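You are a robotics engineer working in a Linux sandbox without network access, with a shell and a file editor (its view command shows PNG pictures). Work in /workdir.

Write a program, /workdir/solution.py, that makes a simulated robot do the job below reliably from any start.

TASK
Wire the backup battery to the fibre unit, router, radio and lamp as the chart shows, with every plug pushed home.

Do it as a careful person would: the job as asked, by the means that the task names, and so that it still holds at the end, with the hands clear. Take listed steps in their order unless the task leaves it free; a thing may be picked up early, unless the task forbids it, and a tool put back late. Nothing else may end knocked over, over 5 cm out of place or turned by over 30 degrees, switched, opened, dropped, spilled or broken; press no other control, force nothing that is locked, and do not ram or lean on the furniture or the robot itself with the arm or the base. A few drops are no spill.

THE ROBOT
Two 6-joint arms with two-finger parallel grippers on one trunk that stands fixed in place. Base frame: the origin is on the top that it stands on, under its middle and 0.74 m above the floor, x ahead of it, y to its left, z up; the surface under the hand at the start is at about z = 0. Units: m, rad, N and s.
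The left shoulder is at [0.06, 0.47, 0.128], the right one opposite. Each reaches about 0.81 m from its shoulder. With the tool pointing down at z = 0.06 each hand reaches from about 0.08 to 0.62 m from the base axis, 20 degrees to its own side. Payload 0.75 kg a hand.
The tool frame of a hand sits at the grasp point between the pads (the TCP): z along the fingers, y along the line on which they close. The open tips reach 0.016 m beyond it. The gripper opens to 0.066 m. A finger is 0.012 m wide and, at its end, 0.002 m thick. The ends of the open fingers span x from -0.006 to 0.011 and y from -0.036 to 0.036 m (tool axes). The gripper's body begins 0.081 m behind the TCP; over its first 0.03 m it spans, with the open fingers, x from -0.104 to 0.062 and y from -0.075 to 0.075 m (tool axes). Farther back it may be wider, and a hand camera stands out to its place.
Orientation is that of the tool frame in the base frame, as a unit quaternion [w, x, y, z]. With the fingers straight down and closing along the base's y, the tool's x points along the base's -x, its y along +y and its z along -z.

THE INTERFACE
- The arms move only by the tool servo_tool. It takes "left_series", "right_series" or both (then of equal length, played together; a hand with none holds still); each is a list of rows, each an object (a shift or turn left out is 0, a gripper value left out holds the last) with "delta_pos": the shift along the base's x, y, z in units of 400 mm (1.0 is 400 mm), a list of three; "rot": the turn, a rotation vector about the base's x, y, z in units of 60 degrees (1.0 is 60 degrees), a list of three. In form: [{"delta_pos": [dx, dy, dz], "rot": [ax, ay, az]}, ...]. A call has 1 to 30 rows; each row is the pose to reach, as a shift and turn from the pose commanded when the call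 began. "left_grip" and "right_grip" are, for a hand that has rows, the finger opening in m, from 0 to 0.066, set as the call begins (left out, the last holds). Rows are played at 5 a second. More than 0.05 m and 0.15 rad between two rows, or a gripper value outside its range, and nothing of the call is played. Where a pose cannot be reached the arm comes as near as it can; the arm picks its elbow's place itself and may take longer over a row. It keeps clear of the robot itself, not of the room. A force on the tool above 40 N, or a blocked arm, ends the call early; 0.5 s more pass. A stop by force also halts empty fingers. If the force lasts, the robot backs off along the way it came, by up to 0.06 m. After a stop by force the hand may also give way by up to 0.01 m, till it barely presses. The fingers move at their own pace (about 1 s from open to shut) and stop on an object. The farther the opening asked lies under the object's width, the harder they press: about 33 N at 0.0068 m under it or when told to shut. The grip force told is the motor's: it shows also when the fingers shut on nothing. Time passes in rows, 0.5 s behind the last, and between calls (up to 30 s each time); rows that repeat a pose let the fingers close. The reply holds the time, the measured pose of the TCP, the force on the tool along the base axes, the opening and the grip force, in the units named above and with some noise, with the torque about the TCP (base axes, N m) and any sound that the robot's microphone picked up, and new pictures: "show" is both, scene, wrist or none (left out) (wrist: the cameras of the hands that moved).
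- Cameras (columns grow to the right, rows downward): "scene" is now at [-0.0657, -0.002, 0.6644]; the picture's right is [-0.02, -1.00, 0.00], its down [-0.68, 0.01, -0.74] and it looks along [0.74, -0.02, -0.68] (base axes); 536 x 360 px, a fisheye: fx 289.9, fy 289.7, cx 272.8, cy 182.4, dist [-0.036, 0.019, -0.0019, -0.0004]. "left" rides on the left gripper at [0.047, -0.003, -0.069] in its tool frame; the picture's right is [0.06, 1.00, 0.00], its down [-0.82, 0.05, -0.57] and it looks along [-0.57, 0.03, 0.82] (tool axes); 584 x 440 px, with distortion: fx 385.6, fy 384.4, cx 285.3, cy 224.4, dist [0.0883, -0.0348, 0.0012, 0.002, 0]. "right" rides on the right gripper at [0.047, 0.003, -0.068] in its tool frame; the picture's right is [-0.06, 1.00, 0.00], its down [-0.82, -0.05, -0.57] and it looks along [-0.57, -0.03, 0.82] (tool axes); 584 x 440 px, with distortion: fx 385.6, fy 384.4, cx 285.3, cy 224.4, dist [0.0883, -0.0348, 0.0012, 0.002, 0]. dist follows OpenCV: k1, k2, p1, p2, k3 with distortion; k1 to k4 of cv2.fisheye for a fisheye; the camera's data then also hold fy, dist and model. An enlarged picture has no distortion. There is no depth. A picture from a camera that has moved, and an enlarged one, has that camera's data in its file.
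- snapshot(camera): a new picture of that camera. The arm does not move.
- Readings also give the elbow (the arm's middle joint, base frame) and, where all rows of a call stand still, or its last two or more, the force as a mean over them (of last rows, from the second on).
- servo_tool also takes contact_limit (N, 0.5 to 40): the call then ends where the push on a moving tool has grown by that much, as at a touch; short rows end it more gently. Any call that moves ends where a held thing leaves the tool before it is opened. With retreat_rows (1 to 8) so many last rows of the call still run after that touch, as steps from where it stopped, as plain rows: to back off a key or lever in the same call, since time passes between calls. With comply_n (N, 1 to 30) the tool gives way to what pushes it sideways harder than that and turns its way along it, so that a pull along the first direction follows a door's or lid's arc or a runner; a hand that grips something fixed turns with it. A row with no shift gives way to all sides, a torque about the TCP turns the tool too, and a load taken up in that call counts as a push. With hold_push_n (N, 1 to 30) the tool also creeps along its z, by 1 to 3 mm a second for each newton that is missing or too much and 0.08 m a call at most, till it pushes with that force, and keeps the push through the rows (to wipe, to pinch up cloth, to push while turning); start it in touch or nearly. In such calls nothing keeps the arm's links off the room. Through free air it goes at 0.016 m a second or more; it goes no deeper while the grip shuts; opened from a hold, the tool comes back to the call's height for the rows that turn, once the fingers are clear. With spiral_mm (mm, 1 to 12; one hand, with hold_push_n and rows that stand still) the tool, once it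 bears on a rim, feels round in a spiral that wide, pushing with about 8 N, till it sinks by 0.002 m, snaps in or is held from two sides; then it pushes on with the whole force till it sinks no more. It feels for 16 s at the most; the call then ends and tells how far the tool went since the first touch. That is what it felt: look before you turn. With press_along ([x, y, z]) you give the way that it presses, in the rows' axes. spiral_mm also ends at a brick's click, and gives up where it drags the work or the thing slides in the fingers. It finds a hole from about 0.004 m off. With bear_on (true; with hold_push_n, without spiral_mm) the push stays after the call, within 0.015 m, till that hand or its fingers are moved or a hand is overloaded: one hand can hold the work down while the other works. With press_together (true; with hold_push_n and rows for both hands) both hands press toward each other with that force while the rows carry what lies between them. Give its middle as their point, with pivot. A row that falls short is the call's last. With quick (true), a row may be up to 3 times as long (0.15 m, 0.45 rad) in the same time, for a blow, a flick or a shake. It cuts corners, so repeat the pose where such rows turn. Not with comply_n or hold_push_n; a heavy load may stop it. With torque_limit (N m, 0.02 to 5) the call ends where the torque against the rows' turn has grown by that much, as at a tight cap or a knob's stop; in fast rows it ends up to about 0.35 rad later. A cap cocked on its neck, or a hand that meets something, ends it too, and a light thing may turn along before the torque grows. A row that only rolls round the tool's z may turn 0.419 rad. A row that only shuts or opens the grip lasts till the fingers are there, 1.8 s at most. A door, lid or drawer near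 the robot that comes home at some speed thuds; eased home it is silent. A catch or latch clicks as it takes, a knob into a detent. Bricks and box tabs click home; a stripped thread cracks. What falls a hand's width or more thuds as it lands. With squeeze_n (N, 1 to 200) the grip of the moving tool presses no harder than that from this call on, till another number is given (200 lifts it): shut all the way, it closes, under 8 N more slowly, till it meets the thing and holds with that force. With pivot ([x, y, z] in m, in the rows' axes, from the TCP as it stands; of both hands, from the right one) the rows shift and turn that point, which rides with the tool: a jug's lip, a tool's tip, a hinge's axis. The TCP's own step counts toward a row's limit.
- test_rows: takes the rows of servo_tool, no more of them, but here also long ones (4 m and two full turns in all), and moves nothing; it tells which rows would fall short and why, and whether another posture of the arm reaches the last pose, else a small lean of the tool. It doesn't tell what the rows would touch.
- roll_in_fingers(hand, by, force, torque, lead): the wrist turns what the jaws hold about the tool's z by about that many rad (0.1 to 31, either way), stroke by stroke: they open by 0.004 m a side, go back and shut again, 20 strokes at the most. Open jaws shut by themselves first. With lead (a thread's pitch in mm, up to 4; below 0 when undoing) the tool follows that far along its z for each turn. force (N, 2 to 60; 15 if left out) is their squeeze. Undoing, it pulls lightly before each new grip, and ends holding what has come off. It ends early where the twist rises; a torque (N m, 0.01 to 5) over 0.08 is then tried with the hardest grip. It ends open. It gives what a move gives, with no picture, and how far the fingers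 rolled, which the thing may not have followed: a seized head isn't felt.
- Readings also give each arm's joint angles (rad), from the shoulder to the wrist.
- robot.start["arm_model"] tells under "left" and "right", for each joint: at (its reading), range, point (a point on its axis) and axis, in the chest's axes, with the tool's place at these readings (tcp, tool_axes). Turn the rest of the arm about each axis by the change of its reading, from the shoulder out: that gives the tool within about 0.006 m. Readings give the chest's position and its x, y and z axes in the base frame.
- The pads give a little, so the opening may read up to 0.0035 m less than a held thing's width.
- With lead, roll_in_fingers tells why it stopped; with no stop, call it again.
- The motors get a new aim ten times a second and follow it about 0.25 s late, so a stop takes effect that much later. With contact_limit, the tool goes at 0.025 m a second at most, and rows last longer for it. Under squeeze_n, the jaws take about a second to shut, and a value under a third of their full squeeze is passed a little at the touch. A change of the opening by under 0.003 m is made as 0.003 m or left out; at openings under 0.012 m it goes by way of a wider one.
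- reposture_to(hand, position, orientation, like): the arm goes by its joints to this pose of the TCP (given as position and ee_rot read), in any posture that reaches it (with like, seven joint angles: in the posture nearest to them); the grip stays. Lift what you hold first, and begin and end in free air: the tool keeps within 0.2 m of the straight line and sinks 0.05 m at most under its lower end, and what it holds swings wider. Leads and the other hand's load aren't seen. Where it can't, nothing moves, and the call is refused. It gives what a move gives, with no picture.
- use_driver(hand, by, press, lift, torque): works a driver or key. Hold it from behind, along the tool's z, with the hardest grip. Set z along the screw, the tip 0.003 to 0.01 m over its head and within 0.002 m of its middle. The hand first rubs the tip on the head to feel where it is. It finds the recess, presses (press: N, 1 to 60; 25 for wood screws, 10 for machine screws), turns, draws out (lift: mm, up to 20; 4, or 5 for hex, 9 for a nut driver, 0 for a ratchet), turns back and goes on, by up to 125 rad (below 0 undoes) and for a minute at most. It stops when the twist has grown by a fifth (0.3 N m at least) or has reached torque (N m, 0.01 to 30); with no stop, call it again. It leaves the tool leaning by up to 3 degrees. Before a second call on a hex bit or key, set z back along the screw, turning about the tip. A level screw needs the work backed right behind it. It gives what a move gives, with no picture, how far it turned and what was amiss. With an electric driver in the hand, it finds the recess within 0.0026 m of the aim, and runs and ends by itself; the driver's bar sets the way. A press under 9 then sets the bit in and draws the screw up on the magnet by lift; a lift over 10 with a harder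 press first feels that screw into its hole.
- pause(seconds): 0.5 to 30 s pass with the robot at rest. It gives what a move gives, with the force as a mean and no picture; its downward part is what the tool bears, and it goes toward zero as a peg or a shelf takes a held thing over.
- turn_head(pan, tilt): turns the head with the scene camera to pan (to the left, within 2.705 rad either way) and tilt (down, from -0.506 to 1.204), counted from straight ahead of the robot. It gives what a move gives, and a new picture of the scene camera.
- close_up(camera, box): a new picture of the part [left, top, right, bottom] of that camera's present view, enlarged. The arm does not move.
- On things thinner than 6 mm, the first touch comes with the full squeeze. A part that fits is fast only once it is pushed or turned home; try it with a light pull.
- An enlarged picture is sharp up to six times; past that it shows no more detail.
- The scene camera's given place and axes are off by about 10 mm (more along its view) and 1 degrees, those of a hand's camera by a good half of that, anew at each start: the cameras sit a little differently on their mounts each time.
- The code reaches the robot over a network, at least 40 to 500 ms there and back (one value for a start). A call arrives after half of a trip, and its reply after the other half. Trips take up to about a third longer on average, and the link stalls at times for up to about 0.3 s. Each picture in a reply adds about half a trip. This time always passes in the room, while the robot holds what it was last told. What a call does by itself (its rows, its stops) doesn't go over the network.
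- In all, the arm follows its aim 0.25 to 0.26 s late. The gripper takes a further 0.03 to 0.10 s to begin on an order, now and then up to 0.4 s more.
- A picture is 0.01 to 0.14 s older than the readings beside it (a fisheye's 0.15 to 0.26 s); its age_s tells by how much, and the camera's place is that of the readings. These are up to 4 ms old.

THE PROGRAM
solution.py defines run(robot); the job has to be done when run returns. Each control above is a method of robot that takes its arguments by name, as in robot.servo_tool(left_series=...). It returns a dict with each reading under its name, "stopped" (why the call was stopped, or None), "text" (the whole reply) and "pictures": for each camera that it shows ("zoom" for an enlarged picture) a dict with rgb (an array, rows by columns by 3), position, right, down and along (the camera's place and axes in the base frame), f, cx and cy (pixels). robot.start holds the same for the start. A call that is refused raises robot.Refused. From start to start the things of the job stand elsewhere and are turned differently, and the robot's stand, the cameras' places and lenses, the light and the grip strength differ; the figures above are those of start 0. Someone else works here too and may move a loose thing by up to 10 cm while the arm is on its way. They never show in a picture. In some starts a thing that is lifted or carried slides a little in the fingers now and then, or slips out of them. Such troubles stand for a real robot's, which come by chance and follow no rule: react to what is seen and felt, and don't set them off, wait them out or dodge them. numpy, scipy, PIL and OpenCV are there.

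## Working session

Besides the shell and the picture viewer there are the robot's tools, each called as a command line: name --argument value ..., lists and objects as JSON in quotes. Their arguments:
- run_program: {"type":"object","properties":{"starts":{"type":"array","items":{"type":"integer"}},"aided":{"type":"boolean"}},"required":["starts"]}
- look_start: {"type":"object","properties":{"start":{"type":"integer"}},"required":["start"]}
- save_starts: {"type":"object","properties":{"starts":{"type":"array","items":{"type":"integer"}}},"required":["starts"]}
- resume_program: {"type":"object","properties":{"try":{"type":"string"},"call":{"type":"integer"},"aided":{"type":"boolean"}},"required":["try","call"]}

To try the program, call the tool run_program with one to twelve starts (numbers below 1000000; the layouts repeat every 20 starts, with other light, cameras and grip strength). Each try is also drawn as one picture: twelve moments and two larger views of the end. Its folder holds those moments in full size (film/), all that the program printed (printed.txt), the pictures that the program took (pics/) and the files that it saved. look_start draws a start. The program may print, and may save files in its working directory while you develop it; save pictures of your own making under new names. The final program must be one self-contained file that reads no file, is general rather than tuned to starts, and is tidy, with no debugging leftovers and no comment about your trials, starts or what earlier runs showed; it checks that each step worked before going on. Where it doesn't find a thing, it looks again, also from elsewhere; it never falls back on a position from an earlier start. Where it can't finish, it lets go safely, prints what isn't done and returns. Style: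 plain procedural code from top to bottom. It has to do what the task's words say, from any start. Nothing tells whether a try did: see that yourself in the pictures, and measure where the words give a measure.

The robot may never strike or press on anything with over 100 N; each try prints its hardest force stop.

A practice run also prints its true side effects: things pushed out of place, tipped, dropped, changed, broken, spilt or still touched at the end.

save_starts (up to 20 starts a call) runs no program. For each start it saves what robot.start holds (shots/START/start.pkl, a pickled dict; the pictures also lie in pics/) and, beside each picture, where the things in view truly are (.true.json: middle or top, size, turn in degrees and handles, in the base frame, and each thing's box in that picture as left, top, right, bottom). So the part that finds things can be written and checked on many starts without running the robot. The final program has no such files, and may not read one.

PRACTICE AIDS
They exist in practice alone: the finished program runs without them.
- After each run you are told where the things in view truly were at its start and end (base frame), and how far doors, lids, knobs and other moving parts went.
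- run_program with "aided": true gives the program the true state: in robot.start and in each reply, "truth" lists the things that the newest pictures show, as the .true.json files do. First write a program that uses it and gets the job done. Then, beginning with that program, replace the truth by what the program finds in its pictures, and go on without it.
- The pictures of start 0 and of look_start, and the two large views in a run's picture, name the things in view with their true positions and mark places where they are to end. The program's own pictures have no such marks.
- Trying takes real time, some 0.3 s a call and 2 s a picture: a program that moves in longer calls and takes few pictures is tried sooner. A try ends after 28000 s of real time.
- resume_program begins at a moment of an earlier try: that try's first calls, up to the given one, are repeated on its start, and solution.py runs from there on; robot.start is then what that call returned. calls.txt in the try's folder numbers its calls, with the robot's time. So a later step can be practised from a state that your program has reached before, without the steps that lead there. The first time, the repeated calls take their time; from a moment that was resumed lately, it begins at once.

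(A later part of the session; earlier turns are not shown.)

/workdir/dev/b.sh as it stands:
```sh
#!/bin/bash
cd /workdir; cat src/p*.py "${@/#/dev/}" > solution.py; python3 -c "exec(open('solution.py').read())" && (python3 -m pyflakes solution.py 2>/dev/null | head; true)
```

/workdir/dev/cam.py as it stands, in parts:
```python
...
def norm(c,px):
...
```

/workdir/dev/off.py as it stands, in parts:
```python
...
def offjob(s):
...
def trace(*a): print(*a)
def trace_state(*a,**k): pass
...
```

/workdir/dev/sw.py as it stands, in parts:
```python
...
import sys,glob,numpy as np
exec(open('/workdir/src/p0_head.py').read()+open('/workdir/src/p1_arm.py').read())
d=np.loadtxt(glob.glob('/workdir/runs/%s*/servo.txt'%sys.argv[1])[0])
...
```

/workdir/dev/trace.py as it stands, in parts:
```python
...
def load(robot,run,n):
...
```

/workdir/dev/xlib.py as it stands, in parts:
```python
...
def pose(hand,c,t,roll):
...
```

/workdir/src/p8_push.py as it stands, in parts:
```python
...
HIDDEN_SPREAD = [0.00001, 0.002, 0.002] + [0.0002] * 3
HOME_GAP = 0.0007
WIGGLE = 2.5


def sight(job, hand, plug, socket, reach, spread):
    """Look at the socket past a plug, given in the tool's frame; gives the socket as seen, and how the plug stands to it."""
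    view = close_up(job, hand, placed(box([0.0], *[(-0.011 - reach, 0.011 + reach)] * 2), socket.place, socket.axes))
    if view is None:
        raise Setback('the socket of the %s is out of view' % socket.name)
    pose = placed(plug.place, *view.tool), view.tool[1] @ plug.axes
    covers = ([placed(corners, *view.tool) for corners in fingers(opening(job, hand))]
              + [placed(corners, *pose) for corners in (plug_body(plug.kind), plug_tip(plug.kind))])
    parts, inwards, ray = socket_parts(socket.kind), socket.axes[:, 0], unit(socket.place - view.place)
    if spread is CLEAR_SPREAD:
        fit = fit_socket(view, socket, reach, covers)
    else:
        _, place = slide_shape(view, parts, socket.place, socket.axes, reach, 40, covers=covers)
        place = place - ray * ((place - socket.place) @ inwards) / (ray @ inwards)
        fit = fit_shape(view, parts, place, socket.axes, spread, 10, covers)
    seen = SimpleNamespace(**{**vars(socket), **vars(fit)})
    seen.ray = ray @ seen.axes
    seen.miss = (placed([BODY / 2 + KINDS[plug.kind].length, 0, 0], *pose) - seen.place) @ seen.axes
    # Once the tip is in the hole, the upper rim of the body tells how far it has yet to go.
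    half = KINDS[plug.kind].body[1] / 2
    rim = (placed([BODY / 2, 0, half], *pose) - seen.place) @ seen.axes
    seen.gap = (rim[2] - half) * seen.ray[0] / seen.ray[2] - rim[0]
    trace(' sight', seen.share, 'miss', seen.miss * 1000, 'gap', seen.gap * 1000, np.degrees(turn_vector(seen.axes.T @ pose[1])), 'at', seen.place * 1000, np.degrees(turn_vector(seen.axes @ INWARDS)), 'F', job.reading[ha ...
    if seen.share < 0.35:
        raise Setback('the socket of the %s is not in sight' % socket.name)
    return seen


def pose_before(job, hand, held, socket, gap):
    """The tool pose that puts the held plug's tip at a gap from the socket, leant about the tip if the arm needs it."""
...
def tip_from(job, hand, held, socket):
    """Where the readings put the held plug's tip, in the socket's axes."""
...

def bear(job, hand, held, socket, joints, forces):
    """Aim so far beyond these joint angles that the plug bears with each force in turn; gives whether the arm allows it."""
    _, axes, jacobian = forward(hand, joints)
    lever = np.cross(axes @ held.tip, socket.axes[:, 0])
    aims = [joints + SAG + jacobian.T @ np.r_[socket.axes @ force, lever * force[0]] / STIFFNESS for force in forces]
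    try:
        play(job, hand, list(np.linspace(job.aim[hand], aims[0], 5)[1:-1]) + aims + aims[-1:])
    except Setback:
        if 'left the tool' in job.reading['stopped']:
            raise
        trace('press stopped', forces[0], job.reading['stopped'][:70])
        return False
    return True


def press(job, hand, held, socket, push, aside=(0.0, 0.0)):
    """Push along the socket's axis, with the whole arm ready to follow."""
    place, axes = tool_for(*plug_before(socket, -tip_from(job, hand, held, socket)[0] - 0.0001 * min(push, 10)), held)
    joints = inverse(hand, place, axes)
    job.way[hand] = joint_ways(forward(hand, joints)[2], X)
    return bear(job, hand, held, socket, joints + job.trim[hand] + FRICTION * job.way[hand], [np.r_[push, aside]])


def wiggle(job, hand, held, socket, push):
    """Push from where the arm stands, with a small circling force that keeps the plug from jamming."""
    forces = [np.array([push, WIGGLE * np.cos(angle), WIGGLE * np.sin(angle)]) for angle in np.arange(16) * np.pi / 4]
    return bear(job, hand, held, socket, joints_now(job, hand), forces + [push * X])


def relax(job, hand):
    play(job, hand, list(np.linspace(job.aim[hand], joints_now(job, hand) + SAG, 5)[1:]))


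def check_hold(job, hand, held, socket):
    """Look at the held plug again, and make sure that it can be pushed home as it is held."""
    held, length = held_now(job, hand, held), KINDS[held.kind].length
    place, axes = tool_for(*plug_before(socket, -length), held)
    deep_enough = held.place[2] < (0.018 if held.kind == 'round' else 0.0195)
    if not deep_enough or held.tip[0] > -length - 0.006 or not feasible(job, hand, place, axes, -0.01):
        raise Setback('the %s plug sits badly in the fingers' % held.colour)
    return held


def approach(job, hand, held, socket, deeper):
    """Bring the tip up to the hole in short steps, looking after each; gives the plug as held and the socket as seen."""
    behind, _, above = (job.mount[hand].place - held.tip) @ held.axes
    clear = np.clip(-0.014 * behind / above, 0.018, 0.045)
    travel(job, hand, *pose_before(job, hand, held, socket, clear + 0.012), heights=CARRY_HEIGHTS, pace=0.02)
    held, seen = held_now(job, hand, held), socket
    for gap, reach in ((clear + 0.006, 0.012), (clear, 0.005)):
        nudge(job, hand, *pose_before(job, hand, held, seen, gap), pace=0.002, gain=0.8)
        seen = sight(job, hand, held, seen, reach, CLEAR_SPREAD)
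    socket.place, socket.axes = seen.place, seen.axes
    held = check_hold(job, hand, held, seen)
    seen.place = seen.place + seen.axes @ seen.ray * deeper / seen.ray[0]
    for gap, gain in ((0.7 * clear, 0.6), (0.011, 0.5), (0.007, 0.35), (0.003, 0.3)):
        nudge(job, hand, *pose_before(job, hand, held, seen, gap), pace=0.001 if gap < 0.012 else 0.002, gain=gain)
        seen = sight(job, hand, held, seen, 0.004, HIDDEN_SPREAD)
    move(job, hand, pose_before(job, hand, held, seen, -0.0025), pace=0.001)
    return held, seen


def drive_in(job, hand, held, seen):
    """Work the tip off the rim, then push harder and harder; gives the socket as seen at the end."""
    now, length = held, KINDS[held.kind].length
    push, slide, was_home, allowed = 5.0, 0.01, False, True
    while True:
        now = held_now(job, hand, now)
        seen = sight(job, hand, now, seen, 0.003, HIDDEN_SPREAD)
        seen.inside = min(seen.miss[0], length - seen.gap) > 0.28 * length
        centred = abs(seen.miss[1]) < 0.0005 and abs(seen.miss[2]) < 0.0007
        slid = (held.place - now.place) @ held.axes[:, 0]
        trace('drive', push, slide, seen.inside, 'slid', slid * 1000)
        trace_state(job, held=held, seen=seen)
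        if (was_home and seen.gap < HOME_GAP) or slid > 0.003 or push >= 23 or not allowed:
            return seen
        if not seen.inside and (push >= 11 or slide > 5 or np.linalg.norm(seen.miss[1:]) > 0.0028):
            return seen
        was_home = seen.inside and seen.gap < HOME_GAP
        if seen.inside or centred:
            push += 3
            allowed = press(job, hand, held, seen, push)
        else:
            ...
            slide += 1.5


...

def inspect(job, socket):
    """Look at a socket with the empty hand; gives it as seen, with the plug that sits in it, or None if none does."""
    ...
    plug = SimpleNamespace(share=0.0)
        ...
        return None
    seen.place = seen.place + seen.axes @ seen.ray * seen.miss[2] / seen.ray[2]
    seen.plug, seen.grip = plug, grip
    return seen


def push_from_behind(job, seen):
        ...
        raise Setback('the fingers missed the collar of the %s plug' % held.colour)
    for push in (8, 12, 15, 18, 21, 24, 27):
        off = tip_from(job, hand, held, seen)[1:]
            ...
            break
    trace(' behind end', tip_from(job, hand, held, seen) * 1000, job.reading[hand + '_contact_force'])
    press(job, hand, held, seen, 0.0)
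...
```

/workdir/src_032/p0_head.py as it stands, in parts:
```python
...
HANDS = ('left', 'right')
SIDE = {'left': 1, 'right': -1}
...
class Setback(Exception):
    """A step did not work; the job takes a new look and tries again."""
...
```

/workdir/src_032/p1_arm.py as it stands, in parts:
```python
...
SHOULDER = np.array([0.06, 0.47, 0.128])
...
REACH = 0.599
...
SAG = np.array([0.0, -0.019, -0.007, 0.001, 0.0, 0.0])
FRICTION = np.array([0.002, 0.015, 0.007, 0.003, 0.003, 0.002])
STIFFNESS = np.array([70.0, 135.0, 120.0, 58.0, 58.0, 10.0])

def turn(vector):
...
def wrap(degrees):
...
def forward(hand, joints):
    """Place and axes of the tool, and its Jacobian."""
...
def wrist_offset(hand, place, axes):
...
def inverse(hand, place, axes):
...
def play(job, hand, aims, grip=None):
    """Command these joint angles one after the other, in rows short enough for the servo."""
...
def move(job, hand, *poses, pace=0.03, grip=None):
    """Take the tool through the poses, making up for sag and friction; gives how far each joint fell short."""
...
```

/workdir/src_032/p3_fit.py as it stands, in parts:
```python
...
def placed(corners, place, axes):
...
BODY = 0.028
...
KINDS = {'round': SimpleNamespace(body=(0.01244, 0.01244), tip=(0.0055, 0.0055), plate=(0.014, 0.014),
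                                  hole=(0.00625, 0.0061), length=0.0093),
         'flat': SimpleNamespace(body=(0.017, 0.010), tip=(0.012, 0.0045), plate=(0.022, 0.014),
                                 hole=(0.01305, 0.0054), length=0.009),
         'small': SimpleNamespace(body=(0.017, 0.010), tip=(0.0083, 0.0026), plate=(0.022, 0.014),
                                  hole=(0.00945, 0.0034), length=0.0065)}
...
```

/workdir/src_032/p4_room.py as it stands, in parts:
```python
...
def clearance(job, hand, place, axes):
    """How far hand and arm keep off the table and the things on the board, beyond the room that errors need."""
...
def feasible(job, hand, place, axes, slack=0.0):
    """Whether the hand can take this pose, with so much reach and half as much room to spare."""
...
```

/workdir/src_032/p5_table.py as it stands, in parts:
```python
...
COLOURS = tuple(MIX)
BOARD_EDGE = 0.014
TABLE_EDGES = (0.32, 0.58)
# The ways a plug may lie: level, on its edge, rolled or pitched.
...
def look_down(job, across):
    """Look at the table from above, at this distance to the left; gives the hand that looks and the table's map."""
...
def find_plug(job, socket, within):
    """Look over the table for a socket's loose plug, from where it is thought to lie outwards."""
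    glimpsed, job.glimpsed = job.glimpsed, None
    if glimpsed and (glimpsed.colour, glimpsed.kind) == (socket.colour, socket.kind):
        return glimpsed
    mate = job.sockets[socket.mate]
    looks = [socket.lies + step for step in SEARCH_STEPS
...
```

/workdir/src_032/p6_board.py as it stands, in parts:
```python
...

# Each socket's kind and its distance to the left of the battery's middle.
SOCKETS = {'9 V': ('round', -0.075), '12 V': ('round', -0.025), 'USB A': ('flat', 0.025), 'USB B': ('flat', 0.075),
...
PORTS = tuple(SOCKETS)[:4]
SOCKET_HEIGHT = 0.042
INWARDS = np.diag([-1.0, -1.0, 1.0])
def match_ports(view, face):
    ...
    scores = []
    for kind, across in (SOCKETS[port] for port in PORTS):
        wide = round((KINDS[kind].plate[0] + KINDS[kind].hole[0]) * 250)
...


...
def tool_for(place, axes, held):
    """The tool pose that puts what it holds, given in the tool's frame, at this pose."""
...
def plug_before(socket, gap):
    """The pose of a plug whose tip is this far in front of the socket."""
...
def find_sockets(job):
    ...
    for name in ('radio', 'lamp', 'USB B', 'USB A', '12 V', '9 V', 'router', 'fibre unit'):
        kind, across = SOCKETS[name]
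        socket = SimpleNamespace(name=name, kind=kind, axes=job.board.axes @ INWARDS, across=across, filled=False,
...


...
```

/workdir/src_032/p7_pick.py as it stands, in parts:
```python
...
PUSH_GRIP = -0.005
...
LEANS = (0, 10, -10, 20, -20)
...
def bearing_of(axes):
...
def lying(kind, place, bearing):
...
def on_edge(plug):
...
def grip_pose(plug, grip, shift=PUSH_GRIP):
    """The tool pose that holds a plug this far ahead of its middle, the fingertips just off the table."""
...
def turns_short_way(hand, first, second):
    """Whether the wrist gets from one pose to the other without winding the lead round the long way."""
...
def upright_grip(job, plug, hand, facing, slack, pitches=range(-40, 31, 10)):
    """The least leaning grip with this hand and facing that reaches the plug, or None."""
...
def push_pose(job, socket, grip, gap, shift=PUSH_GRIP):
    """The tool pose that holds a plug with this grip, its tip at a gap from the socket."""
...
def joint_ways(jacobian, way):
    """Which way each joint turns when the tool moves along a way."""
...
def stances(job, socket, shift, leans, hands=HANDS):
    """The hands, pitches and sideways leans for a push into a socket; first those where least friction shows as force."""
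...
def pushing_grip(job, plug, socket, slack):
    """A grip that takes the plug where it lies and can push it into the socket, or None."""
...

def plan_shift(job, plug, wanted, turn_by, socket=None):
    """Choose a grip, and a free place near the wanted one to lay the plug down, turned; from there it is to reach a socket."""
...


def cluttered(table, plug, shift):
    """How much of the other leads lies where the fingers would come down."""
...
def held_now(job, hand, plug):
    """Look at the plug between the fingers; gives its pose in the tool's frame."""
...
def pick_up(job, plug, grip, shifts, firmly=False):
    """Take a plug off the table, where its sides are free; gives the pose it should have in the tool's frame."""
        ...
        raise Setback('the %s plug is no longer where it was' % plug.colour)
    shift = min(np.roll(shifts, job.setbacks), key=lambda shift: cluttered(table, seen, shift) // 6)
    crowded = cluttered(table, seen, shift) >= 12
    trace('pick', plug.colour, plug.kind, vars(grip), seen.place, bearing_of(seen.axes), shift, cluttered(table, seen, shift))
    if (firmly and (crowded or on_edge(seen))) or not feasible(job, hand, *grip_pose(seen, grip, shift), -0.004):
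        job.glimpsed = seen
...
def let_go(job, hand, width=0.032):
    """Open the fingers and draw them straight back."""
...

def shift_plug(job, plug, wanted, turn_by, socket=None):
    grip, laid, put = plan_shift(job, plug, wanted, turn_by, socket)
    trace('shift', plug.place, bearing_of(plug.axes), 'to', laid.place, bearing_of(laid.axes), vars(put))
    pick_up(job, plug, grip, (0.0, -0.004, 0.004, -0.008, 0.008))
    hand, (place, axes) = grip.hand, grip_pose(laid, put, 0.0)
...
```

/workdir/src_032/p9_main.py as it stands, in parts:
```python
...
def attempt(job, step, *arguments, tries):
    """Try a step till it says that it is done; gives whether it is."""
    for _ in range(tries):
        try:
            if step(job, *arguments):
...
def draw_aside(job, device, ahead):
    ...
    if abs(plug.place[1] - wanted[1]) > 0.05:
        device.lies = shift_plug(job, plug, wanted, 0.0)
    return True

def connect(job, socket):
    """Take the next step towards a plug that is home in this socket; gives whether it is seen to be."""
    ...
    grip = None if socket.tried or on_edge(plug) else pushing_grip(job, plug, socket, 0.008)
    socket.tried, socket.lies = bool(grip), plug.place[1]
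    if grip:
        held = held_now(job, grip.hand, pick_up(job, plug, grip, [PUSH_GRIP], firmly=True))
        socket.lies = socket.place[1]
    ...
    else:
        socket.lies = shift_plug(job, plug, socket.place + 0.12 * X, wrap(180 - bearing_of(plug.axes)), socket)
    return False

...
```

```bash
cd /workdir && cp -r src src_033 && python3 - <<'E'
import re
p='src/p8_push.py'; s=open(p).read()
a=s.index('def bear('); b=s.index('def check_hold(')
s=s[:a]+'''def press(job, hand, held, socket, push, aside=(0.0, 0.0)):
    """Aim the joints so that the tip, on the socket's axis, bears in and aside with these forces; gives whether it may."""
    place, axes = tool_for(*plug_before(socket, -tip_from(job, hand, held, socket)[0] - 0.0001 * min(push, 10)), held)
    joints = inverse(hand, place, axes)
    jacobian, force = forward(hand, joints)[2], socket.axes @ np.r_[push, aside]
    job.way[hand] = joint_ways(jacobian, socket.axes[:, 0])
    torques = jacobian.T @ np.r_[force, np.cross(axes @ held.tip, force)]
    aim = joints + SAG + job.trim[hand] + FRICTION * job.way[hand] + torques / STIFFNESS
    try:
        play(job, hand, list(np.linspace(job.aim[hand], aim, 5)[1:]) + [aim])
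    except Setback:
        if 'left the tool' in job.reading['stopped']:
            raise
        trace('press stopped', push, job.reading['stopped'][:70])
        return False
    return True


'''+s[b:]
s=s.replace("WIGGLE = 2.5\n","# The sideways force (N) that each push adds for every metre that the fingers are off the socket's axis, and its limit.\nSTEERING, MOST_ASIDE = 1200.0, 5.0\n")
s=s.replace("seen.place = seen.place + seen.axes @ seen.ray * deeper / seen.ray[0]","seen.place = seen.place + seen.axes @ seen.ray * deeper / seen.ray[0]")
s=s.replace("move(job, hand, pose_before(job, hand, held, seen, -0.0025), pace=0.001)","move(job, hand, pose_before(job, hand, held, seen, -0.0015), pace=0.001)")
s=s.replace("""    seen.miss = (placed([BODY / 2 + KINDS[plug.kind].length, 0, 0], *pose) - seen.place) @ seen.axes
""","""    seen.miss = (placed([BODY / 2 + KINDS[plug.kind].length, 0, 0], *pose) - seen.place) @ seen.axes
    seen.slant = pose[1][:, 0] @ seen.axes
""")
a=s.index('def drive_in('); b=s.index('def inspect(')
s=s[:a]+'''def settle_on_tip(seen):
    """A tip that is in the hole shows how far along the line of sight the socket truly is."""
    shift = seen.ray * seen.miss[2] / seen.ray[2]
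    seen.place, seen.miss = seen.place + seen.axes @ shift, seen.miss - shift


def drive_in(job, hand, held, seen):
    """Push harder and harder, steering the plug straight; gives the socket as seen at the end."""
    now, length = held, KINDS[held.kind].length
    aside, was_home, allowed = np.zeros(2), False, True
    for push in range(5, 27, 3):
        now = held_now(job, hand, now)
        seen = sight(job, hand, now, seen, 0.003, HIDDEN_SPREAD)
        seen.inside = min(seen.miss[0], length - seen.gap) > 0.28 * length
        seen.home = was_home and seen.gap < HOME_GAP
        slid = (held.place - now.place) @ held.axes[:, 0]
        trace('drive', push - 3, aside, seen.inside, 'slid', slid * 1000)
        trace_state(job, held=held, seen=seen)
        if seen.home or slid > 0.002 or not allowed or push > 23:
            break
        if seen.inside:
            settle_on_tip(seen)
        elif push > 14 or np.linalg.norm(seen.miss[1:]) > (0.003 if push == 5 else 0.0016):
            break
        was_home = seen.inside and seen.gap < HOME_GAP
        grip_off = seen.miss[1:] - (BODY / 2 + length - PUSH_GRIP) * seen.slant[1:]
        aside = np.clip(aside - STEERING * grip_off * (not was_home), -MOST_ASIDE, MOST_ASIDE)
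        allowed = press(job, hand, held, seen, push, aside)
    return seen


def insert(job, grip, held, socket):
    """Put the held plug into its socket, push it as far as the grip allows, and let go."""
    hand, deeper = grip.hand, SOCKETS[socket.name][2]
    held.axes = held.axes @ turn(X * np.radians(grip.lean))
    socket.axes, socket.hand = job.tilt[hand] @ job.board.axes @ INWARDS, hand
    for _ in range(5):
        held, seen = approach(job, hand, held, socket, deeper)
        job.holding, socket.filled = 'plugged', True
        seen = drive_in(job, hand, held, seen)
        press(job, hand, held, seen, 0.0)
        if seen.inside:
            socket.pushes = 2 if seen.home else 0
            return let_go(job, hand)
        # The tip stood on the plate, which shows how far off the plate truly is.
        deeper += np.clip(seen.miss[0] - 0.0005, -0.0007, 0.0007)
        job.holding, socket.filled = 'loose', False
        move(job, hand, pose_before(job, hand, held, seen, 0.015), pace=0.003)
    raise Setback('the %s plug does not find the hole of the %s' % (held.colour, socket.name))


'''+s[b:]
s=s.replace("""    seen.place = seen.place + seen.axes @ seen.ray * seen.miss[2] / seen.ray[2]
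    seen.plug""","""    settle_on_tip(seen)
    seen.plug""")
a=s.index('    for push in (8, 12, 15'); b=s.index("    trace(' behind end'")
s=s[:a]+'''    aside = np.zeros(2)
    for push in (6, 10, 14, 17, 20, 23, 26):
        trace(' behind', push, tip_from(job, hand, held, seen) * 1000, aside, job.reading[hand + '_contact_force'])
        aside = np.clip(aside - STEERING * tip_from(job, hand, held, seen)[1:] * [0.7, 0.3], -MOST_ASIDE, MOST_ASIDE)
        if not press(job, hand, held, seen, push, aside):
            break
'''+s[b:]
open(p,'w').write(s)

p='src/p1_arm.py'; s=open(p).read()
s=s.replace("STIFFNESS = np.array([70.0,","STIFFNESS = np.array([60.0,")
open(p,'w').write(s)

p='src/p6_board.py'; s=open(p).read()
a=s.index("# Each socket's kind"); b=s.index('PORTS =')
s=s[:a]+'''# Each socket's kind, its distance to the left of the battery's middle, and how much nearer its plate's glare makes it look.
SOCKETS = {'9 V': ('round', -0.075, 0.0011), '12 V': ('round', -0.025, 0.0011),
           'USB A': ('flat', 0.025, 0.0), 'USB B': ('flat', 0.075, 0.0),
           'router': ('round', -0.202, 0.0009), 'fibre unit': ('round', -0.346, 0.0),
           'radio': ('small', 0.198, 0.0002), 'lamp': ('round', 0.346, 0.0008)}
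'''+s[b:]
s=s.replace("for kind, across in (SOCKETS[port] for port in PORTS):","for kind, across, _ in (SOCKETS[port] for port in PORTS):")
s=s.replace("kind, across = SOCKETS[name]","kind, across, _ = SOCKETS[name]")
open(p,'w').write(s)

p='src/p5_table.py'; s=open(p).read()
s=s.replace("TABLE_EDGES = (0.32, 0.58)","TABLE_EDGES = (0.29, 0.58)")
s=s.replace("""    glimpsed, job.glimpsed = job.glimpsed, None
    if glimpsed and (glimpsed.colour, glimpsed.kind) == (socket.colour, socket.kind):
        return glimpsed
""","""    glimpsed, job.glimpsed = job.glimpsed, None
    if glimpsed:
        return glimpsed
""")
open(p,'w').write(s)

p='src/p9_main.py'; s=open(p).read()
s=s.replace('''gives whether it is."""
    for _ in range(tries):''','''gives whether it is."""
    job.glimpsed = None
    for _ in range(tries):''')
s=s.replace('''    socket.tried, socket.lies = bool(grip), plug.place[1]
    if grip:
''','''    socket.lies = plug.place[1]
    if grip:
        socket.tried = True
''')
s=s.replace('''        socket.lies = shift_plug(job, plug, socket.place + 0.12 * X, wrap(180 - bearing_of(plug.axes)), socket)
''','''        bearing = 180 + 22 * SIDE[socket.stances[0].hand]
        socket.lies = shift_plug(job, plug, socket.place + 0.12 * X, wrap(bearing - bearing_of(plug.axes)), socket)
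        socket.tried = False
''')
open(p,'w').write(s)

p='src/p7_pick.py'; s=open(p).read()
s=s.replace('''    shift = min(np.roll(shifts, job.setbacks), key=lambda shift: cluttered(table, seen, shift) // 6)
    crowded = cluttered(table, seen, shift) >= 12
''','''    shifts = [shift for shift in np.roll(shifts, job.setbacks) if feasible(job, hand, *grip_pose(seen, grip, shift), -0.004)]
    shift = min(shifts, key=lambda shift: cluttered(table, seen, shift) // 6, default=0.0)
    crowded = cluttered(table, seen, shift) >= 12
''')
s=s.replace("if (firmly and (crowded or on_edge(seen))) or not feasible(job, hand, *grip_pose(seen, grip, shift), -0.004):","if not shifts or (firmly and (crowded or on_edge(seen))):")
s=s.replace("pick_up(job, plug, grip, (0.0, -0.004, 0.004, -0.008, 0.008))","pick_up(job, plug, grip, (0.0, PUSH_GRIP, 0.004, -0.009, 0.008))")
open(p,'w').write(s)
E
cat dev/off.py; grep -a "^[0-9]* [0-9]* \(USB\|9 V\|12 V\|radio\|lamp\|router\|fibre\)" runs/032_start2/trace.txt | cut -c1-200
```

```text
import glob,json,pickle,sys,numpy as np,cv2
exec(''.join(open(f).read() for f in sorted(glob.glob('/workdir/src/p*.py'))))
np.set_printoptions(precision=3,suppress=True,linewidth=200)
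sys.path.insert(0,'/workdir/dev')
from mont import mont
def pic(f):
    d=json.load(open(f[:-4]+'.json')); d['rgb']=cv2.imread(f)[:,:,::-1].copy(); return d
def offjob(s):
    class R: start=pickle.load(open(f'/workdir/shots/{s%20}/start.pkl','rb'))
    return new_job(R)
def pics(run):
    hand=None
    for f in sorted(glob.glob(f'/workdir/runs/{run}/pics/*.png')):
        k=f.split('_')[-1][:-4]
        if k in('left','right'): hand=k
        if k!='scene' and '000_' not in f: yield f,hand,k
def show(ims,cols,size=(584,440)): mont([i[:,:,::-1].copy() for i in ims],cols=cols,size=size)
def draw(im,view,parts,place,axes,col=(0,255,0),covers=(),k=1):
    pts=outline(view,parts,place,axes,4.0,covers)[0]
    for u in project(view,pts): cv2.circle(im,tuple((np.round(((u+0.5)*k-0.5)*16)).astype(int)),12,col,-1,cv2.LINE_AA,4)
    return im
ERR={(0,'left'):(-1,-2.1,-6.5),(0,'right'):(4.7,2.8,-6.7),(1,'left'):(-6.9,-2.5,6),(2,'left'):(2.4,-1.8,-6.7),(2,'right'):(-0.6,0.6,-2.3),(3,'left'):(4,-2.9,-8.6),(3,'right'):(11.2,3,-14.2),(4,'left'):(5.1,-.9,-5.8),(5,'left'):(-9.8,3,6.1),(6,'left'):(-.8,7.2,-.4),(6,'right'):(-.8,.4,-.4),(7,'left'):(-7.4,2.3,5.6),(7,'right'):(-3.1,-6.9,-2.2),(8,'left'):(-2.2,1.1,-4.2),(9,'left'):(2.4,-.3,-7.1),(9,'right'):(-4.8,4.1,5.9)}
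def caljob(s):
    job=offjob(s)
    for h in HANDS: job.mount[h].error=np.array(ERR.get((s,h),(0,0,0)))/1000
    job.board=SimpleNamespace(place=np.array([0.3,0,0]),axes=np.eye(3))
    return job
PAL=np.array([[0,0,255],[255,255,0],[255,100,0],[255,255,255],[0,0,0]],np.uint8)
def trace(*a): print(*a)
def trace_state(*a,**k): pass
def trace_servo(*a,**k): pass
from pv import listing
def at(run,t): return pic(min(listing(run),key=lambda l:abs(l[0]-t))[2])

_camera_of=camera_of; _tool_pose=tool_pose
def camera_of(job,hand,picture):
    global tool_pose
    l,_,r=np.linalg.svd(np.c_[picture['right'], picture['down'], picture['along']]); ta=l@r@job.mount[hand].axes.T
    tool_pose=lambda j,h:(np.array(picture['position'])-ta@job.mount[hand].place,ta)
    v=_camera_of(job,hand,picture); tool_pose=_tool_pose
    return v
38 74 9 V yellow [[right 18 0] [right 14 0] [right 18 10] [right 11 0] [right 22 0] [right 14 10] [right 8 0] [right 18 20] [right 11 10] [right 22 10]]
38 74 fibre unit yellow [[right 18 0] [right 14 0] [right 22 0] [right 18 -10] [right 11 0] [right 26 0] [right 14 -10] [right 22 -10] [right 18 -20] [right 8 0]]
38 74 12 V blue [[right 18 0] [right 18 10] [right 14 0] [right 18 20] [right 14 10] [right 11 0] [right 11 10] [right 8 0] [right 14 20] [right 22 10]]
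38 74 router blue [[right 18 0] [right 14 0] [right 22 0] [right 18 10] [right 18 -10] [right 11 0] [right 14 10] [right 14 -10] [right 8 0] [right 26 0]]
38 74 USB A white [[right 11 0] [right 8 0] [right 14 0] [right 18 0] [right 22 0] [right 26 0] [right 30 0]]
38 74 radio white [[left 26 0] [left 30 0] [left 34 0]]
38 74 USB B orange [[left 8 0] [left 11 0]]
38 74 lamp orange [[left 18 0] [left 14 0] [left 22 0] [left 18 -10] [left 18 10] [left 14 -10] [left 14 10] [left 26 0] [left 22 -10] [left 22 10]]
```

```bash
cd /workdir && cat > dev/t26.py <<'E'
exec(open('/workdir/dev/off.py').read())
def trace(*a): pass
for s in range(10):
    job=offjob(s)
    T=json.load(open(glob.glob(f'/workdir/shots/{s}/pics/*scene.true.json')[0]))
    if s==0: print(str(T)[:900])
E
python3 dev/t26.py; python3 - <<'E'
import pickle,glob
from types import SimpleNamespace
import numpy as np
for r in sorted(glob.glob('/workdir/runs/019_start*'))+sorted(glob.glob('/workdir/runs/03[12]_start*')):
    f=sorted(glob.glob(r+'/job_*.pkl'),key=lambda f:int(f.split('_')[-1][:-4]))
    if not f: print(r,'none'); continue
    d,_=pickle.load(open(f[0],'rb')); print(r,f[0].split('/')[-1],d['board'].place.round(3),np.degrees(np.arctan2(d['board'].axes[1,0],d['board'].axes[0,0])).round(1))
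E
```

```text
{'time_s': 0.0, 'things': [{'name': 'yellow lead', 'centre': [0.447, -0.094, 0.003], 'corners': [[0.481, 0.127, 0.006], [0.481, 0.127, 0.006], [0.39, -0.312, 0.006], [0.39, -0.312, 0.006]], 'top_z': 0.006, 'box': [231, 220, 380, 246]}, {'name': 'yellow round plug', 'centre': [0.478, 0.149, 0.006], 'size': [0.012, 0.012, 0.048], 'yaw': 7.0, 'tilt': 90, 'foot_top_z': [0.0, 0.013], 'box': [214, 220, 231, 226]}, {'name': 'yellow round plug', 'centre': [0.386, -0.333, 0.006], 'size': [0.012, 0.012, 0.048], 'yaw': 170.0, 'tilt': 90, 'foot_top_z': [0.0, 0.013], 'box': [379, 240, 395, 247]}, {'name': 'blue lead', 'centre': [0.4, -0.004, 0.004], 'corners': [[0.418, -0.227, 0.006], [0.408, 0.22, 0.006], [0.408, 0.22, 0.006], [0.418, -0.227, 0.006]], 'top_z': 0.008, 'box': [196, 237, 351, 247]}, {'name': 'blue round plug', 'centre': [0.407, 0.242, 0.006], 'size': [0.012, 0.012, 0.048], 'yaw': 3.0, 
/workdir/runs/019_start0 none
/workdir/runs/019_start1 none
/workdir/runs/019_start2 none
/workdir/runs/019_start3 none
/workdir/runs/019_start4 none
/workdir/runs/019_start5 none
/workdir/runs/019_start6 none
/workdir/runs/019_start7 none
/workdir/runs/019_start8 none
/workdir/runs/019_start9 none
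/workdir/runs/031_start0 none
/workdir/runs/031_start1 job_38.pkl [0.317 0.028 0.   ] 0.1
/workdir/runs/031_start2 none
/workdir/runs/032_start0 job_39.pkl [ 0.319 -0.024  0.   ] -0.0
/workdir/runs/032_start2 job_38.pkl [ 0.318 -0.075  0.   ] 0.0
```

```bash
cd /workdir && cat > dev/t26.py <<'E'
exec(open('/workdir/dev/off.py').read())
def trace(*a): pass
for s in range(10):
    job=offjob(s)
    T=json.load(open(glob.glob(f'/workdir/shots/{s}/pics/*scene.true.json')[0]))
    if s==0: print([t['name'] for t in T['things']])
    b=[t for t in T['things'] if 'battery' in t['name']][0]
    if s==0: print(b)
    c=np.array(b['centre']); job.board=SimpleNamespace(place=np.array([c[0]+0.065,c[1],0]),axes=np.eye(3))
    out=[]
    for n in ('12 V','USB A','USB B','radio'):
        kind,ac,_=SOCKETS[n]
        so=SimpleNamespace(name=n,kind=kind,axes=INWARDS,place=job.board.place+[0,ac,SOCKET_HEIGHT])
        for h in HANDS:
            st=stances(job,so,PUSH_GRIP,LEANS if kind=='round' else [0],[h])
            if st:
                g=st[0]; p=push_pose(job,so,g,0.005)
                out.append('%s %s p%d(%d) c%.0f sl%.0f cl%.0f'%(n,h[0],g.pitch,len(st),g.cost,1000*(REACH-np.linalg.norm(wrist_offset(h,*p))),1000*clearance(job,h,*p)))
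    print(s,job.board.place,' | '.join(out))
E
python3 dev/t26.py
```

```text
['yellow lead', 'yellow round plug', 'yellow round plug', 'blue lead', 'blue round plug', 'blue round plug', 'white lead', 'white flat plug', 'white small flat plug', 'orange lead', 'orange flat plug']Traceback (most recent call last):
  File "/workdir/dev/t26.py", line 7, in <module>
    b=[t for t in T['things'] if 'battery' in t['name']][0]
      ~~~~~~~~~~~~~~~~~~~~~~~~~~~~~~~~~~~~~~~~~~~~~~~~~~^^^
IndexError: list index out of range
```

```bash
cd /workdir && grep -a " board " runs/019_start*/trace.txt runs/019_start*/printed.txt | cut -c1-140 | head -20; ls shots/0 shots/0/pics; ls runs/032_start0 | grep -v job_
```

```text
shots/0:
pics
start.pkl

shots/0/pics:
000_left.json
000_left.png
000_left.true.json
000_right.json
000_right.png
000_right.true.json
000_scene.json
000_scene.png
000_scene.true.json
calls.txt
film
film.png
pics
printed.txt
servo.txt
solution.py
trace.txtgrep: runs/019_start*/trace.txt: No such file or directory
```

```bash
cd /workdir && python3 - <<'E'
import json,glob
for s in range(10):
    names={}
    for f in glob.glob(f'shots/{s}/pics/*.true.json'):
        for t in json.load(open(f))['things']:
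            if 'plug' not in t['name'] and 'lead' not in t['name']: names[t['name']]=t.get('centre')
    print(s,names)
E
cat runs/019_start4/printed.txt | head -20
```

```text
0 {}
1 {}
2 {}
3 {}
4 {}
5 {}
6 {}
7 {}
8 {}
9 {}
Traceback (most recent call last):
  File "solution.py", line 301, in run
    keep('plug',close_up(job,hand,c+0.04*np.r_[np.eye(3)[:2],-np.eye(3)[:2]]),hand=hand,truth=t,err=tool_pose(job,hand)[0]-p)
    ~~~~^^^^^^^^^^^^^^^^^^^^^^^^^^^^^^^^^^^^^^^^^^^^^^^^^^^^^^^^^^^^^^^^^^^^^^^^^^^^^^^^^^^^^^^^^^^^^^^^^^^^^^^^^^^^^^^^^^^^^
  File "solution.py", line 266, in keep
    d=dict(vars(view)); d.update(kw); d['name']=name; KEPT.append(d)
           ~~~~^^^^^^
TypeError: vars() argument must have __dict__ attribute
```

```bash
cd /workdir && cat > dev/t26.py <<'E'
exec(open('/workdir/dev/off.py').read())
def trace(*a): pass
job=offjob(0)
for x in (0.27,0.30,0.33):
  for y in (-0.08,-0.04,0,0.04,0.08):
    job.board=SimpleNamespace(place=np.array([x,y,0]),axes=np.eye(3))
    out=[]
    for n in ('12 V','USB A','USB B','radio'):
        kind,ac,_=SOCKETS[n]
        so=SimpleNamespace(name=n,kind=kind,axes=INWARDS,place=job.board.place+[0,ac,SOCKET_HEIGHT])
        o=n+':'
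        for h in HANDS:
            st=stances(job,so,PUSH_GRIP,LEANS if kind=='round' else [0],[h])
            if st:
                g=st[0]; p=push_pose(job,so,g,0.005)
                o+=' %s p%d(%d) c%.0f sl%.0f cl%.0f'%(h[0],g.pitch,len(st),g.cost,1000*(REACH-np.linalg.norm(wrist_offset(h,*p))),1000*clearance(job,h,*p))
        out.append(o)
    print(x,y,' | '.join(out))
E
python3 dev/t26.py
```

```text
0.27 -0.08 12 V: r p18(10) c29 sl110 cl22 | USB A: r p18(7) c31 sl71 cl22 | USB B: l p11(5) c39 sl34 cl17 r p11(6) c37 sl43 cl12 | radio: l p22(4) c31 sl113 cl11
0.27 -0.04 12 V: l p18(2) c41 sl33 cl20 r p18(10) c31 sl79 cl22 | USB A: l p11(3) c41 sl26 cl17 r p18(7) c36 sl39 cl22 | USB B: l p18(7) c33 sl55 cl22 r p11(2) c51 sl9 cl16 | radio: l p22(4) c30 sl141 cl11
0.27 0 12 V: l p18(10) c36 sl65 cl21 r p18(10) c33 sl76 cl22 | USB A: l p18(7) c34 sl47 cl22 r p11(3) c45 sl18 cl17 | USB B: l p18(7) c30 sl87 cl22 | radio: l p22(4) c30 sl167 cl11
0.27 0.04 12 V: l p18(10) c34 sl68 cl22 r p18(10) c35 sl73 cl22 | USB A: l p18(7) c31 sl79 cl22 | USB B: l p18(7) c29 sl117 cl22 | radio: l p22(4) c30 sl191 cl11
0.27 0.08 12 V: l p18(10) c31 sl71 cl22 r p18(8) c39 sl41 cl22 | USB A: l p18(7) c29 sl109 cl22 | USB B: l p18(7) c28 sl145 cl22 | radio: l p22(4) c30 sl212 cl11
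0.3 -0.08 12 V: r p18(10) c31 sl90 cl22 | USB A: r p18(7) c34 sl53 cl18 | USB B: l p11(2) c45 sl19 cl13 r p14(1) c43 sl22 cl-2 | radio: l p22(4) c32 sl93 cl11
0.3 -0.04 12 V: l p18(1) c48 sl16 cl1 r p18(10) c33 sl88 cl22 | USB A: l p11(1) c50 sl11 cl7 r p11(5) c39 sl35 cl17 | USB B: l p14(5) c36 sl45 cl19 r p5(1) c59 sl5 cl-4 | radio: l p22(4) c31 sl119 cl11
0.3 0 12 V: l p18(6) c39 sl47 cl21 r p18(10) c35 sl85 cl22 | USB A: l p11(5) c38 sl43 cl17 r p8(2) c54 sl8 cl12 | USB B: l p18(7) c32 sl68 cl22 | radio: l p22(4) c31 sl145 cl11
0.3 0.04 12 V: l p18(10) c35 sl78 cl21 r p18(10) c37 sl55 cl22 | USB A: l p18(7) c33 sl61 cl22 | USB B: l p18(7) c30 sl97 cl22 | radio: l p22(4) c30 sl167 cl11
0.3 0.08 12 V: l p18(10) c33 sl80 cl22 r p14(4) c43 sl33 cl16 | USB A: l p18(7) c31 sl90 cl22 | USB B: l p18(7) c29 sl125 cl22 | radio: l p22(4) c30 sl187 cl11
0.33 -0.08 12 V: r p18(10) c32 sl70 cl19 | USB A: r p30(2) c54 sl10 cl3 | USB B: l p8(1) c54 sl8 cl1 | radio: l p22(4) c34 sl72 cl11
0.33 -0.04 12 V: r p18(10) c35 sl67 cl22 | USB A: l p5(1) c58 sl6 cl0 r p11(3) c46 sl18 cl7 | USB B: l p11(3) c40 sl34 cl17 | radio: l p22(4) c32 sl97 cl11
0.33 0 12 V: l p18(2) c43 sl29 cl17 r p18(10) c37 sl65 cl22 | USB A: l p11(3) c42 sl26 cl17 r p5(1) c76 sl-2 cl3 | USB B: l p18(6) c35 sl49 cl22 | radio: l p22(4) c32 sl121 cl11
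0.33 0.04 12 V: l p18(8) c38 sl58 cl21 r p14(7) c41 sl46 cl16 | USB A: l p14(6) c36 sl50 cl19 | USB B: l p18(7) c32 sl77 cl22 | radio: l p22(4) c31 sl143 cl11
0.33 0.08 12 V: l p18(10) c35 sl86 cl20 r p14(2) c51 sl15 cl16 | USB A: l p18(7) c32 sl70 cl13 | USB B: l p18(7) c30 sl103 cl22 | radio: l p22(4) c31 sl162 cl11
```

```bash
cd /workdir && python3 - <<'E'
p='src/p7_pick.py'; s=open(p).read()
a=s.index('def plan_shift('); b=s.index('def cluttered(')
s=s[:a]+'''def free_spots(job, plug, wanted):
    """Places on the table for a plug, first those near the wanted one and clear of the other leads."""
    _, table = look_down(job, wanted[1])
    others = (table.colours >= 0) & (table.colours != COLOURS.index(plug.colour))
    room = cv2.distanceTransform((~others).astype(np.uint8), cv2.DIST_L2, 3) / 1000
    spots = []
    for cell, free in zip(table.cells[::15, ::15].reshape(-1, 3), room[::15, ::15].ravel()):
        ahead, across, _ = (cell - job.board.place) @ job.board.axes
        if 0.07 < ahead < 0.23 and abs(across) < 0.52:
            spots.append((np.linalg.norm(cell[:2] - wanted[:2]) + 8 * max(0.0, 0.035 - free), cell))
    return [cell for _, cell in sorted(spots, key=lambda spot: spot[0])]


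def plan_shift(job, plug, spots, turn_by):
    """Choose a grip, one of the spots and the grip to lay the plug down there, turned as far as the wrist allows."""
    for slack, share in ((0.012, 1.0), (0.012, 0.6), (0.0, 1.0), (0.012, 0.3), (0.0, 0.5), (0.0, 0.0)):
        grips = filter(None, [upright_grip(job, plug, hand, facing, slack) for hand in HANDS for facing in (0, 180)])
        grips = sorted(grips, key=lambda grip: np.hypot(grip.pitch, 1.6 * grip.roll) + grip.facing / 100)
        for cell in spots:
            # The lead springs back, so the plug is turned a little too far.
            laid = lying(plug.kind, cell, bearing_of(plug.axes) + share * (turn_by + np.clip(turn_by / 4, -22, 22)))
            for grip in grips:
                pitches = range(max(grip.pitch - 20, -40), min(grip.pitch + 21, 31), 10)
                put = upright_grip(job, laid, grip.hand, grip.facing, 0.0, pitches)
                if put and turns_short_way(grip.hand, grip_pose(plug, grip), grip_pose(laid, put)):
                    return grip, laid, put
    raise Setback('the %s plug lies out of reach' % plug.colour)


'''+s[b:]
s=s.replace('''def shift_plug(job, plug, wanted, turn_by, socket=None):
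    grip, laid, put = plan_shift(job, plug, wanted, turn_by, socket)
''','''def shift_plug(job, plug, spots, turn_by):
    """Lay a plug down at one of the spots, turned; gives how far to the left it then lies."""
    grip, laid, put = plan_shift(job, plug, spots, turn_by)
''')
open(p,'w').write(s)
p='src/p9_main.py'; s=open(p).read()
s=s.replace("device.lies = shift_plug(job, plug, wanted, 0.0)","device.lies = shift_plug(job, plug, free_spots(job, plug, wanted), 0.0)")
s=s.replace('''        bearing = 180 + 22 * SIDE[socket.stances[0].hand]
        socket.lies = shift_plug(job, plug, socket.place + 0.12 * X, wrap(bearing - bearing_of(plug.axes)), socket)
        socket.tried = False
''','''        lay_ready(job, plug, socket)
''')
s=s.replace('''def connect(job, socket):''','''def lay_ready(job, plug, socket):
    """Lay a plug down before its socket, so that the hand that is to push it in can take it."""
    side = SIDE[socket.stances[0].hand]
    bearing, spots = 180 + 22 * side, free_spots(job, plug, socket.place + 0.12 * X)
    good = [cell for cell in spots if pushing_grip(job, lying(plug.kind, cell, bearing), socket, 0.012)]
    nearer = sorted(spots[::3], key=lambda cell: np.linalg.norm(cell - SHOULDER * [1, side, 1]))
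    socket.lies = shift_plug(job, plug, good + nearer, wrap(bearing - bearing_of(plug.axes)))
    socket.tried = False


def connect(job, socket):''')
open(p,'w').write(s)
E
cat > dev/t27.py <<'E'
exec(open('/workdir/dev/off.py').read())
import time
def trace(*a): pass
for run,n,cases in (('032_start2',38,[('12 V',(0.494,0.064),44),('USB B',(0.45,0.05),-100),('USB B',(0.55,-0.1),90),('USB A',(0.5,0.1),90),('9 V',(0.55,0.05),80),('9 V',(0.55,0.05),-80)]),('032_start0',39,[('USB A',(0.477,-0.103),-71),('lamp',(0.52,0.455),79),('router',(0.44,-0.46),-99),('USB B',(0.55,-0.05),-90),('USB B',(0.55,-0.05),90)])):
    d,_=pickle.load(open(f'/workdir/runs/{run}/job_{n}.pkl','rb')); job=SimpleNamespace(**d)
    def free_spots(job,plug,wanted):
        c=[np.array([x,y,0.004]) for x in np.arange(job.board.place[0]+0.075,job.board.place[0]+0.23,0.015) for y in np.arange(wanted[1]-0.18,wanted[1]+0.18,0.015)]
        return sorted(c,key=lambda p:np.linalg.norm(p[:2]-wanted[:2]))
    for name,p,b in cases:
        so=job.sockets[name]; plug=lying(so.kind,np.array(p),b); plug.colour=so.colour
        for k in range(4):
            t=time.time()
            g=pushing_grip(job,plug,so,0.008)
            if g: print('  direct',vars(g)); break
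            def shift_plug(job,plug,spots,turn_by):
                global R
                R=plan_shift(job,plug,spots,turn_by); return 0
            lay_ready(job,plug,so); g,laid,put=R
            print(name,plug.place[:2],round(bearing_of(plug.axes)),list(vars(g).values()),'->',laid.place[:2],round(bearing_of(laid.axes)),list(vars(put).values())[2:],'%.1fs'%(time.time()-t))
            turned=wrap(bearing_of(laid.axes)-bearing_of(plug.axes))
            plug=lying(so.kind,laid.place,bearing_of(laid.axes)-0.2*turned); plug.colour=so.colour
E
python3 dev/t27.py
```

```text
12 V [0.494 0.064] 44 ['right', 180, 30, -10] -> [ 0.438 -0.101] 180 [10, 0] 0.5s
  direct {'hand': 'right', 'facing': 180, 'pitch': 18, 'roll': 0, 'lean': 0, 'cost': np.float64(32.753256085372726)}
  direct {'hand': 'left', 'facing': 180, 'pitch': 8, 'roll': 0, 'lean': 0, 'cost': np.float64(44.814852320214065)}
USB B [ 0.55 -0.1 ] 90 ['right', 0, 0, -10] -> [0.438 0.015] -136 [20, 0] 0.2s
  direct {'hand': 'left', 'facing': 180, 'pitch': 8, 'roll': -8, 'lean': 0, 'cost': np.float64(44.814852320214065)}
USB A [0.5 0.1] 90 ['left', 0, 10, 0] -> [ 0.438 -0.05 ] 175 [0, 30] 0.3s
  direct {'hand': 'right', 'facing': 180, 'pitch': 8, 'roll': 0, 'lean': 0, 'cost': np.float64(38.383722072912285)}
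9 V [0.55 0.05] 80 ['left', 0, 30, -10] -> [ 0.483 -0.061] 178 [10, 30] 1.0s
  direct {'hand': 'right', 'facing': 180, 'pitch': 14, 'roll': 10, 'lean': 0, 'cost': np.float64(31.532523925163787)}
9 V [0.55 0.05] -80 ['left', 0, -20, 10] -> [ 0.393 -0.016] 136 [0, 30] 1.0s
  direct {'hand': 'right', 'facing': 180, 'pitch': 18, 'roll': 10, 'lean': 0, 'cost': np.float64(30.519425386566965)}
USB A [ 0.477 -0.103] -71 ['right', 0, 0, 0] -> [0.424 0.036] -180 [10, -10] 0.2s
  direct {'hand': 'left', 'facing': 180, 'pitch': 11, 'roll': -8, 'lean': 0, 'cost': np.float64(42.60099488906554)}
lamp [0.52  0.455] 79 ['left', 0, 0, 0] -> [0.439 0.324] -136 [0, 0] 0.4s
  direct {'hand': 'left', 'facing': 180, 'pitch': 22, 'roll': 0, 'lean': 0, 'cost': np.float64(30.433004121027942)}
router [ 0.44 -0.46] -99 ['right', 0, 0, 0] -> [ 0.439 -0.229] 136 [0, 0] 0.4s
  direct {'hand': 'right', 'facing': 180, 'pitch': 18, 'roll': 0, 'lean': 0, 'cost': np.float64(28.920246385183848)}
USB B [ 0.55 -0.05] -90 ['right', 0, 20, 10] -> [0.439 0.049] -175 [20, -10] 0.2s
  direct {'hand': 'left', 'facing': 180, 'pitch': 18, 'roll': -8, 'lean': 0, 'cost': np.float64(34.75669971088584)}
USB B [ 0.55 -0.05] 90 ['right', 0, -20, -10] -> [ 0.409 -0.011] -136 [0, 0] 0.6s
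USB B [ 0.409 -0.011] -163 ['right', 0, 0, -10] -> [0.439 0.049] -157 [20, 0] 0.2s
  direct {'hand': 'left', 'facing': 180, 'pitch': 18, 'roll': -8, 'lean': 0, 'cost': np.float64(34.75669971088584)}
```

```bash
cd /workdir && dev/b.sh trace.py
```

```text
(no output)
```

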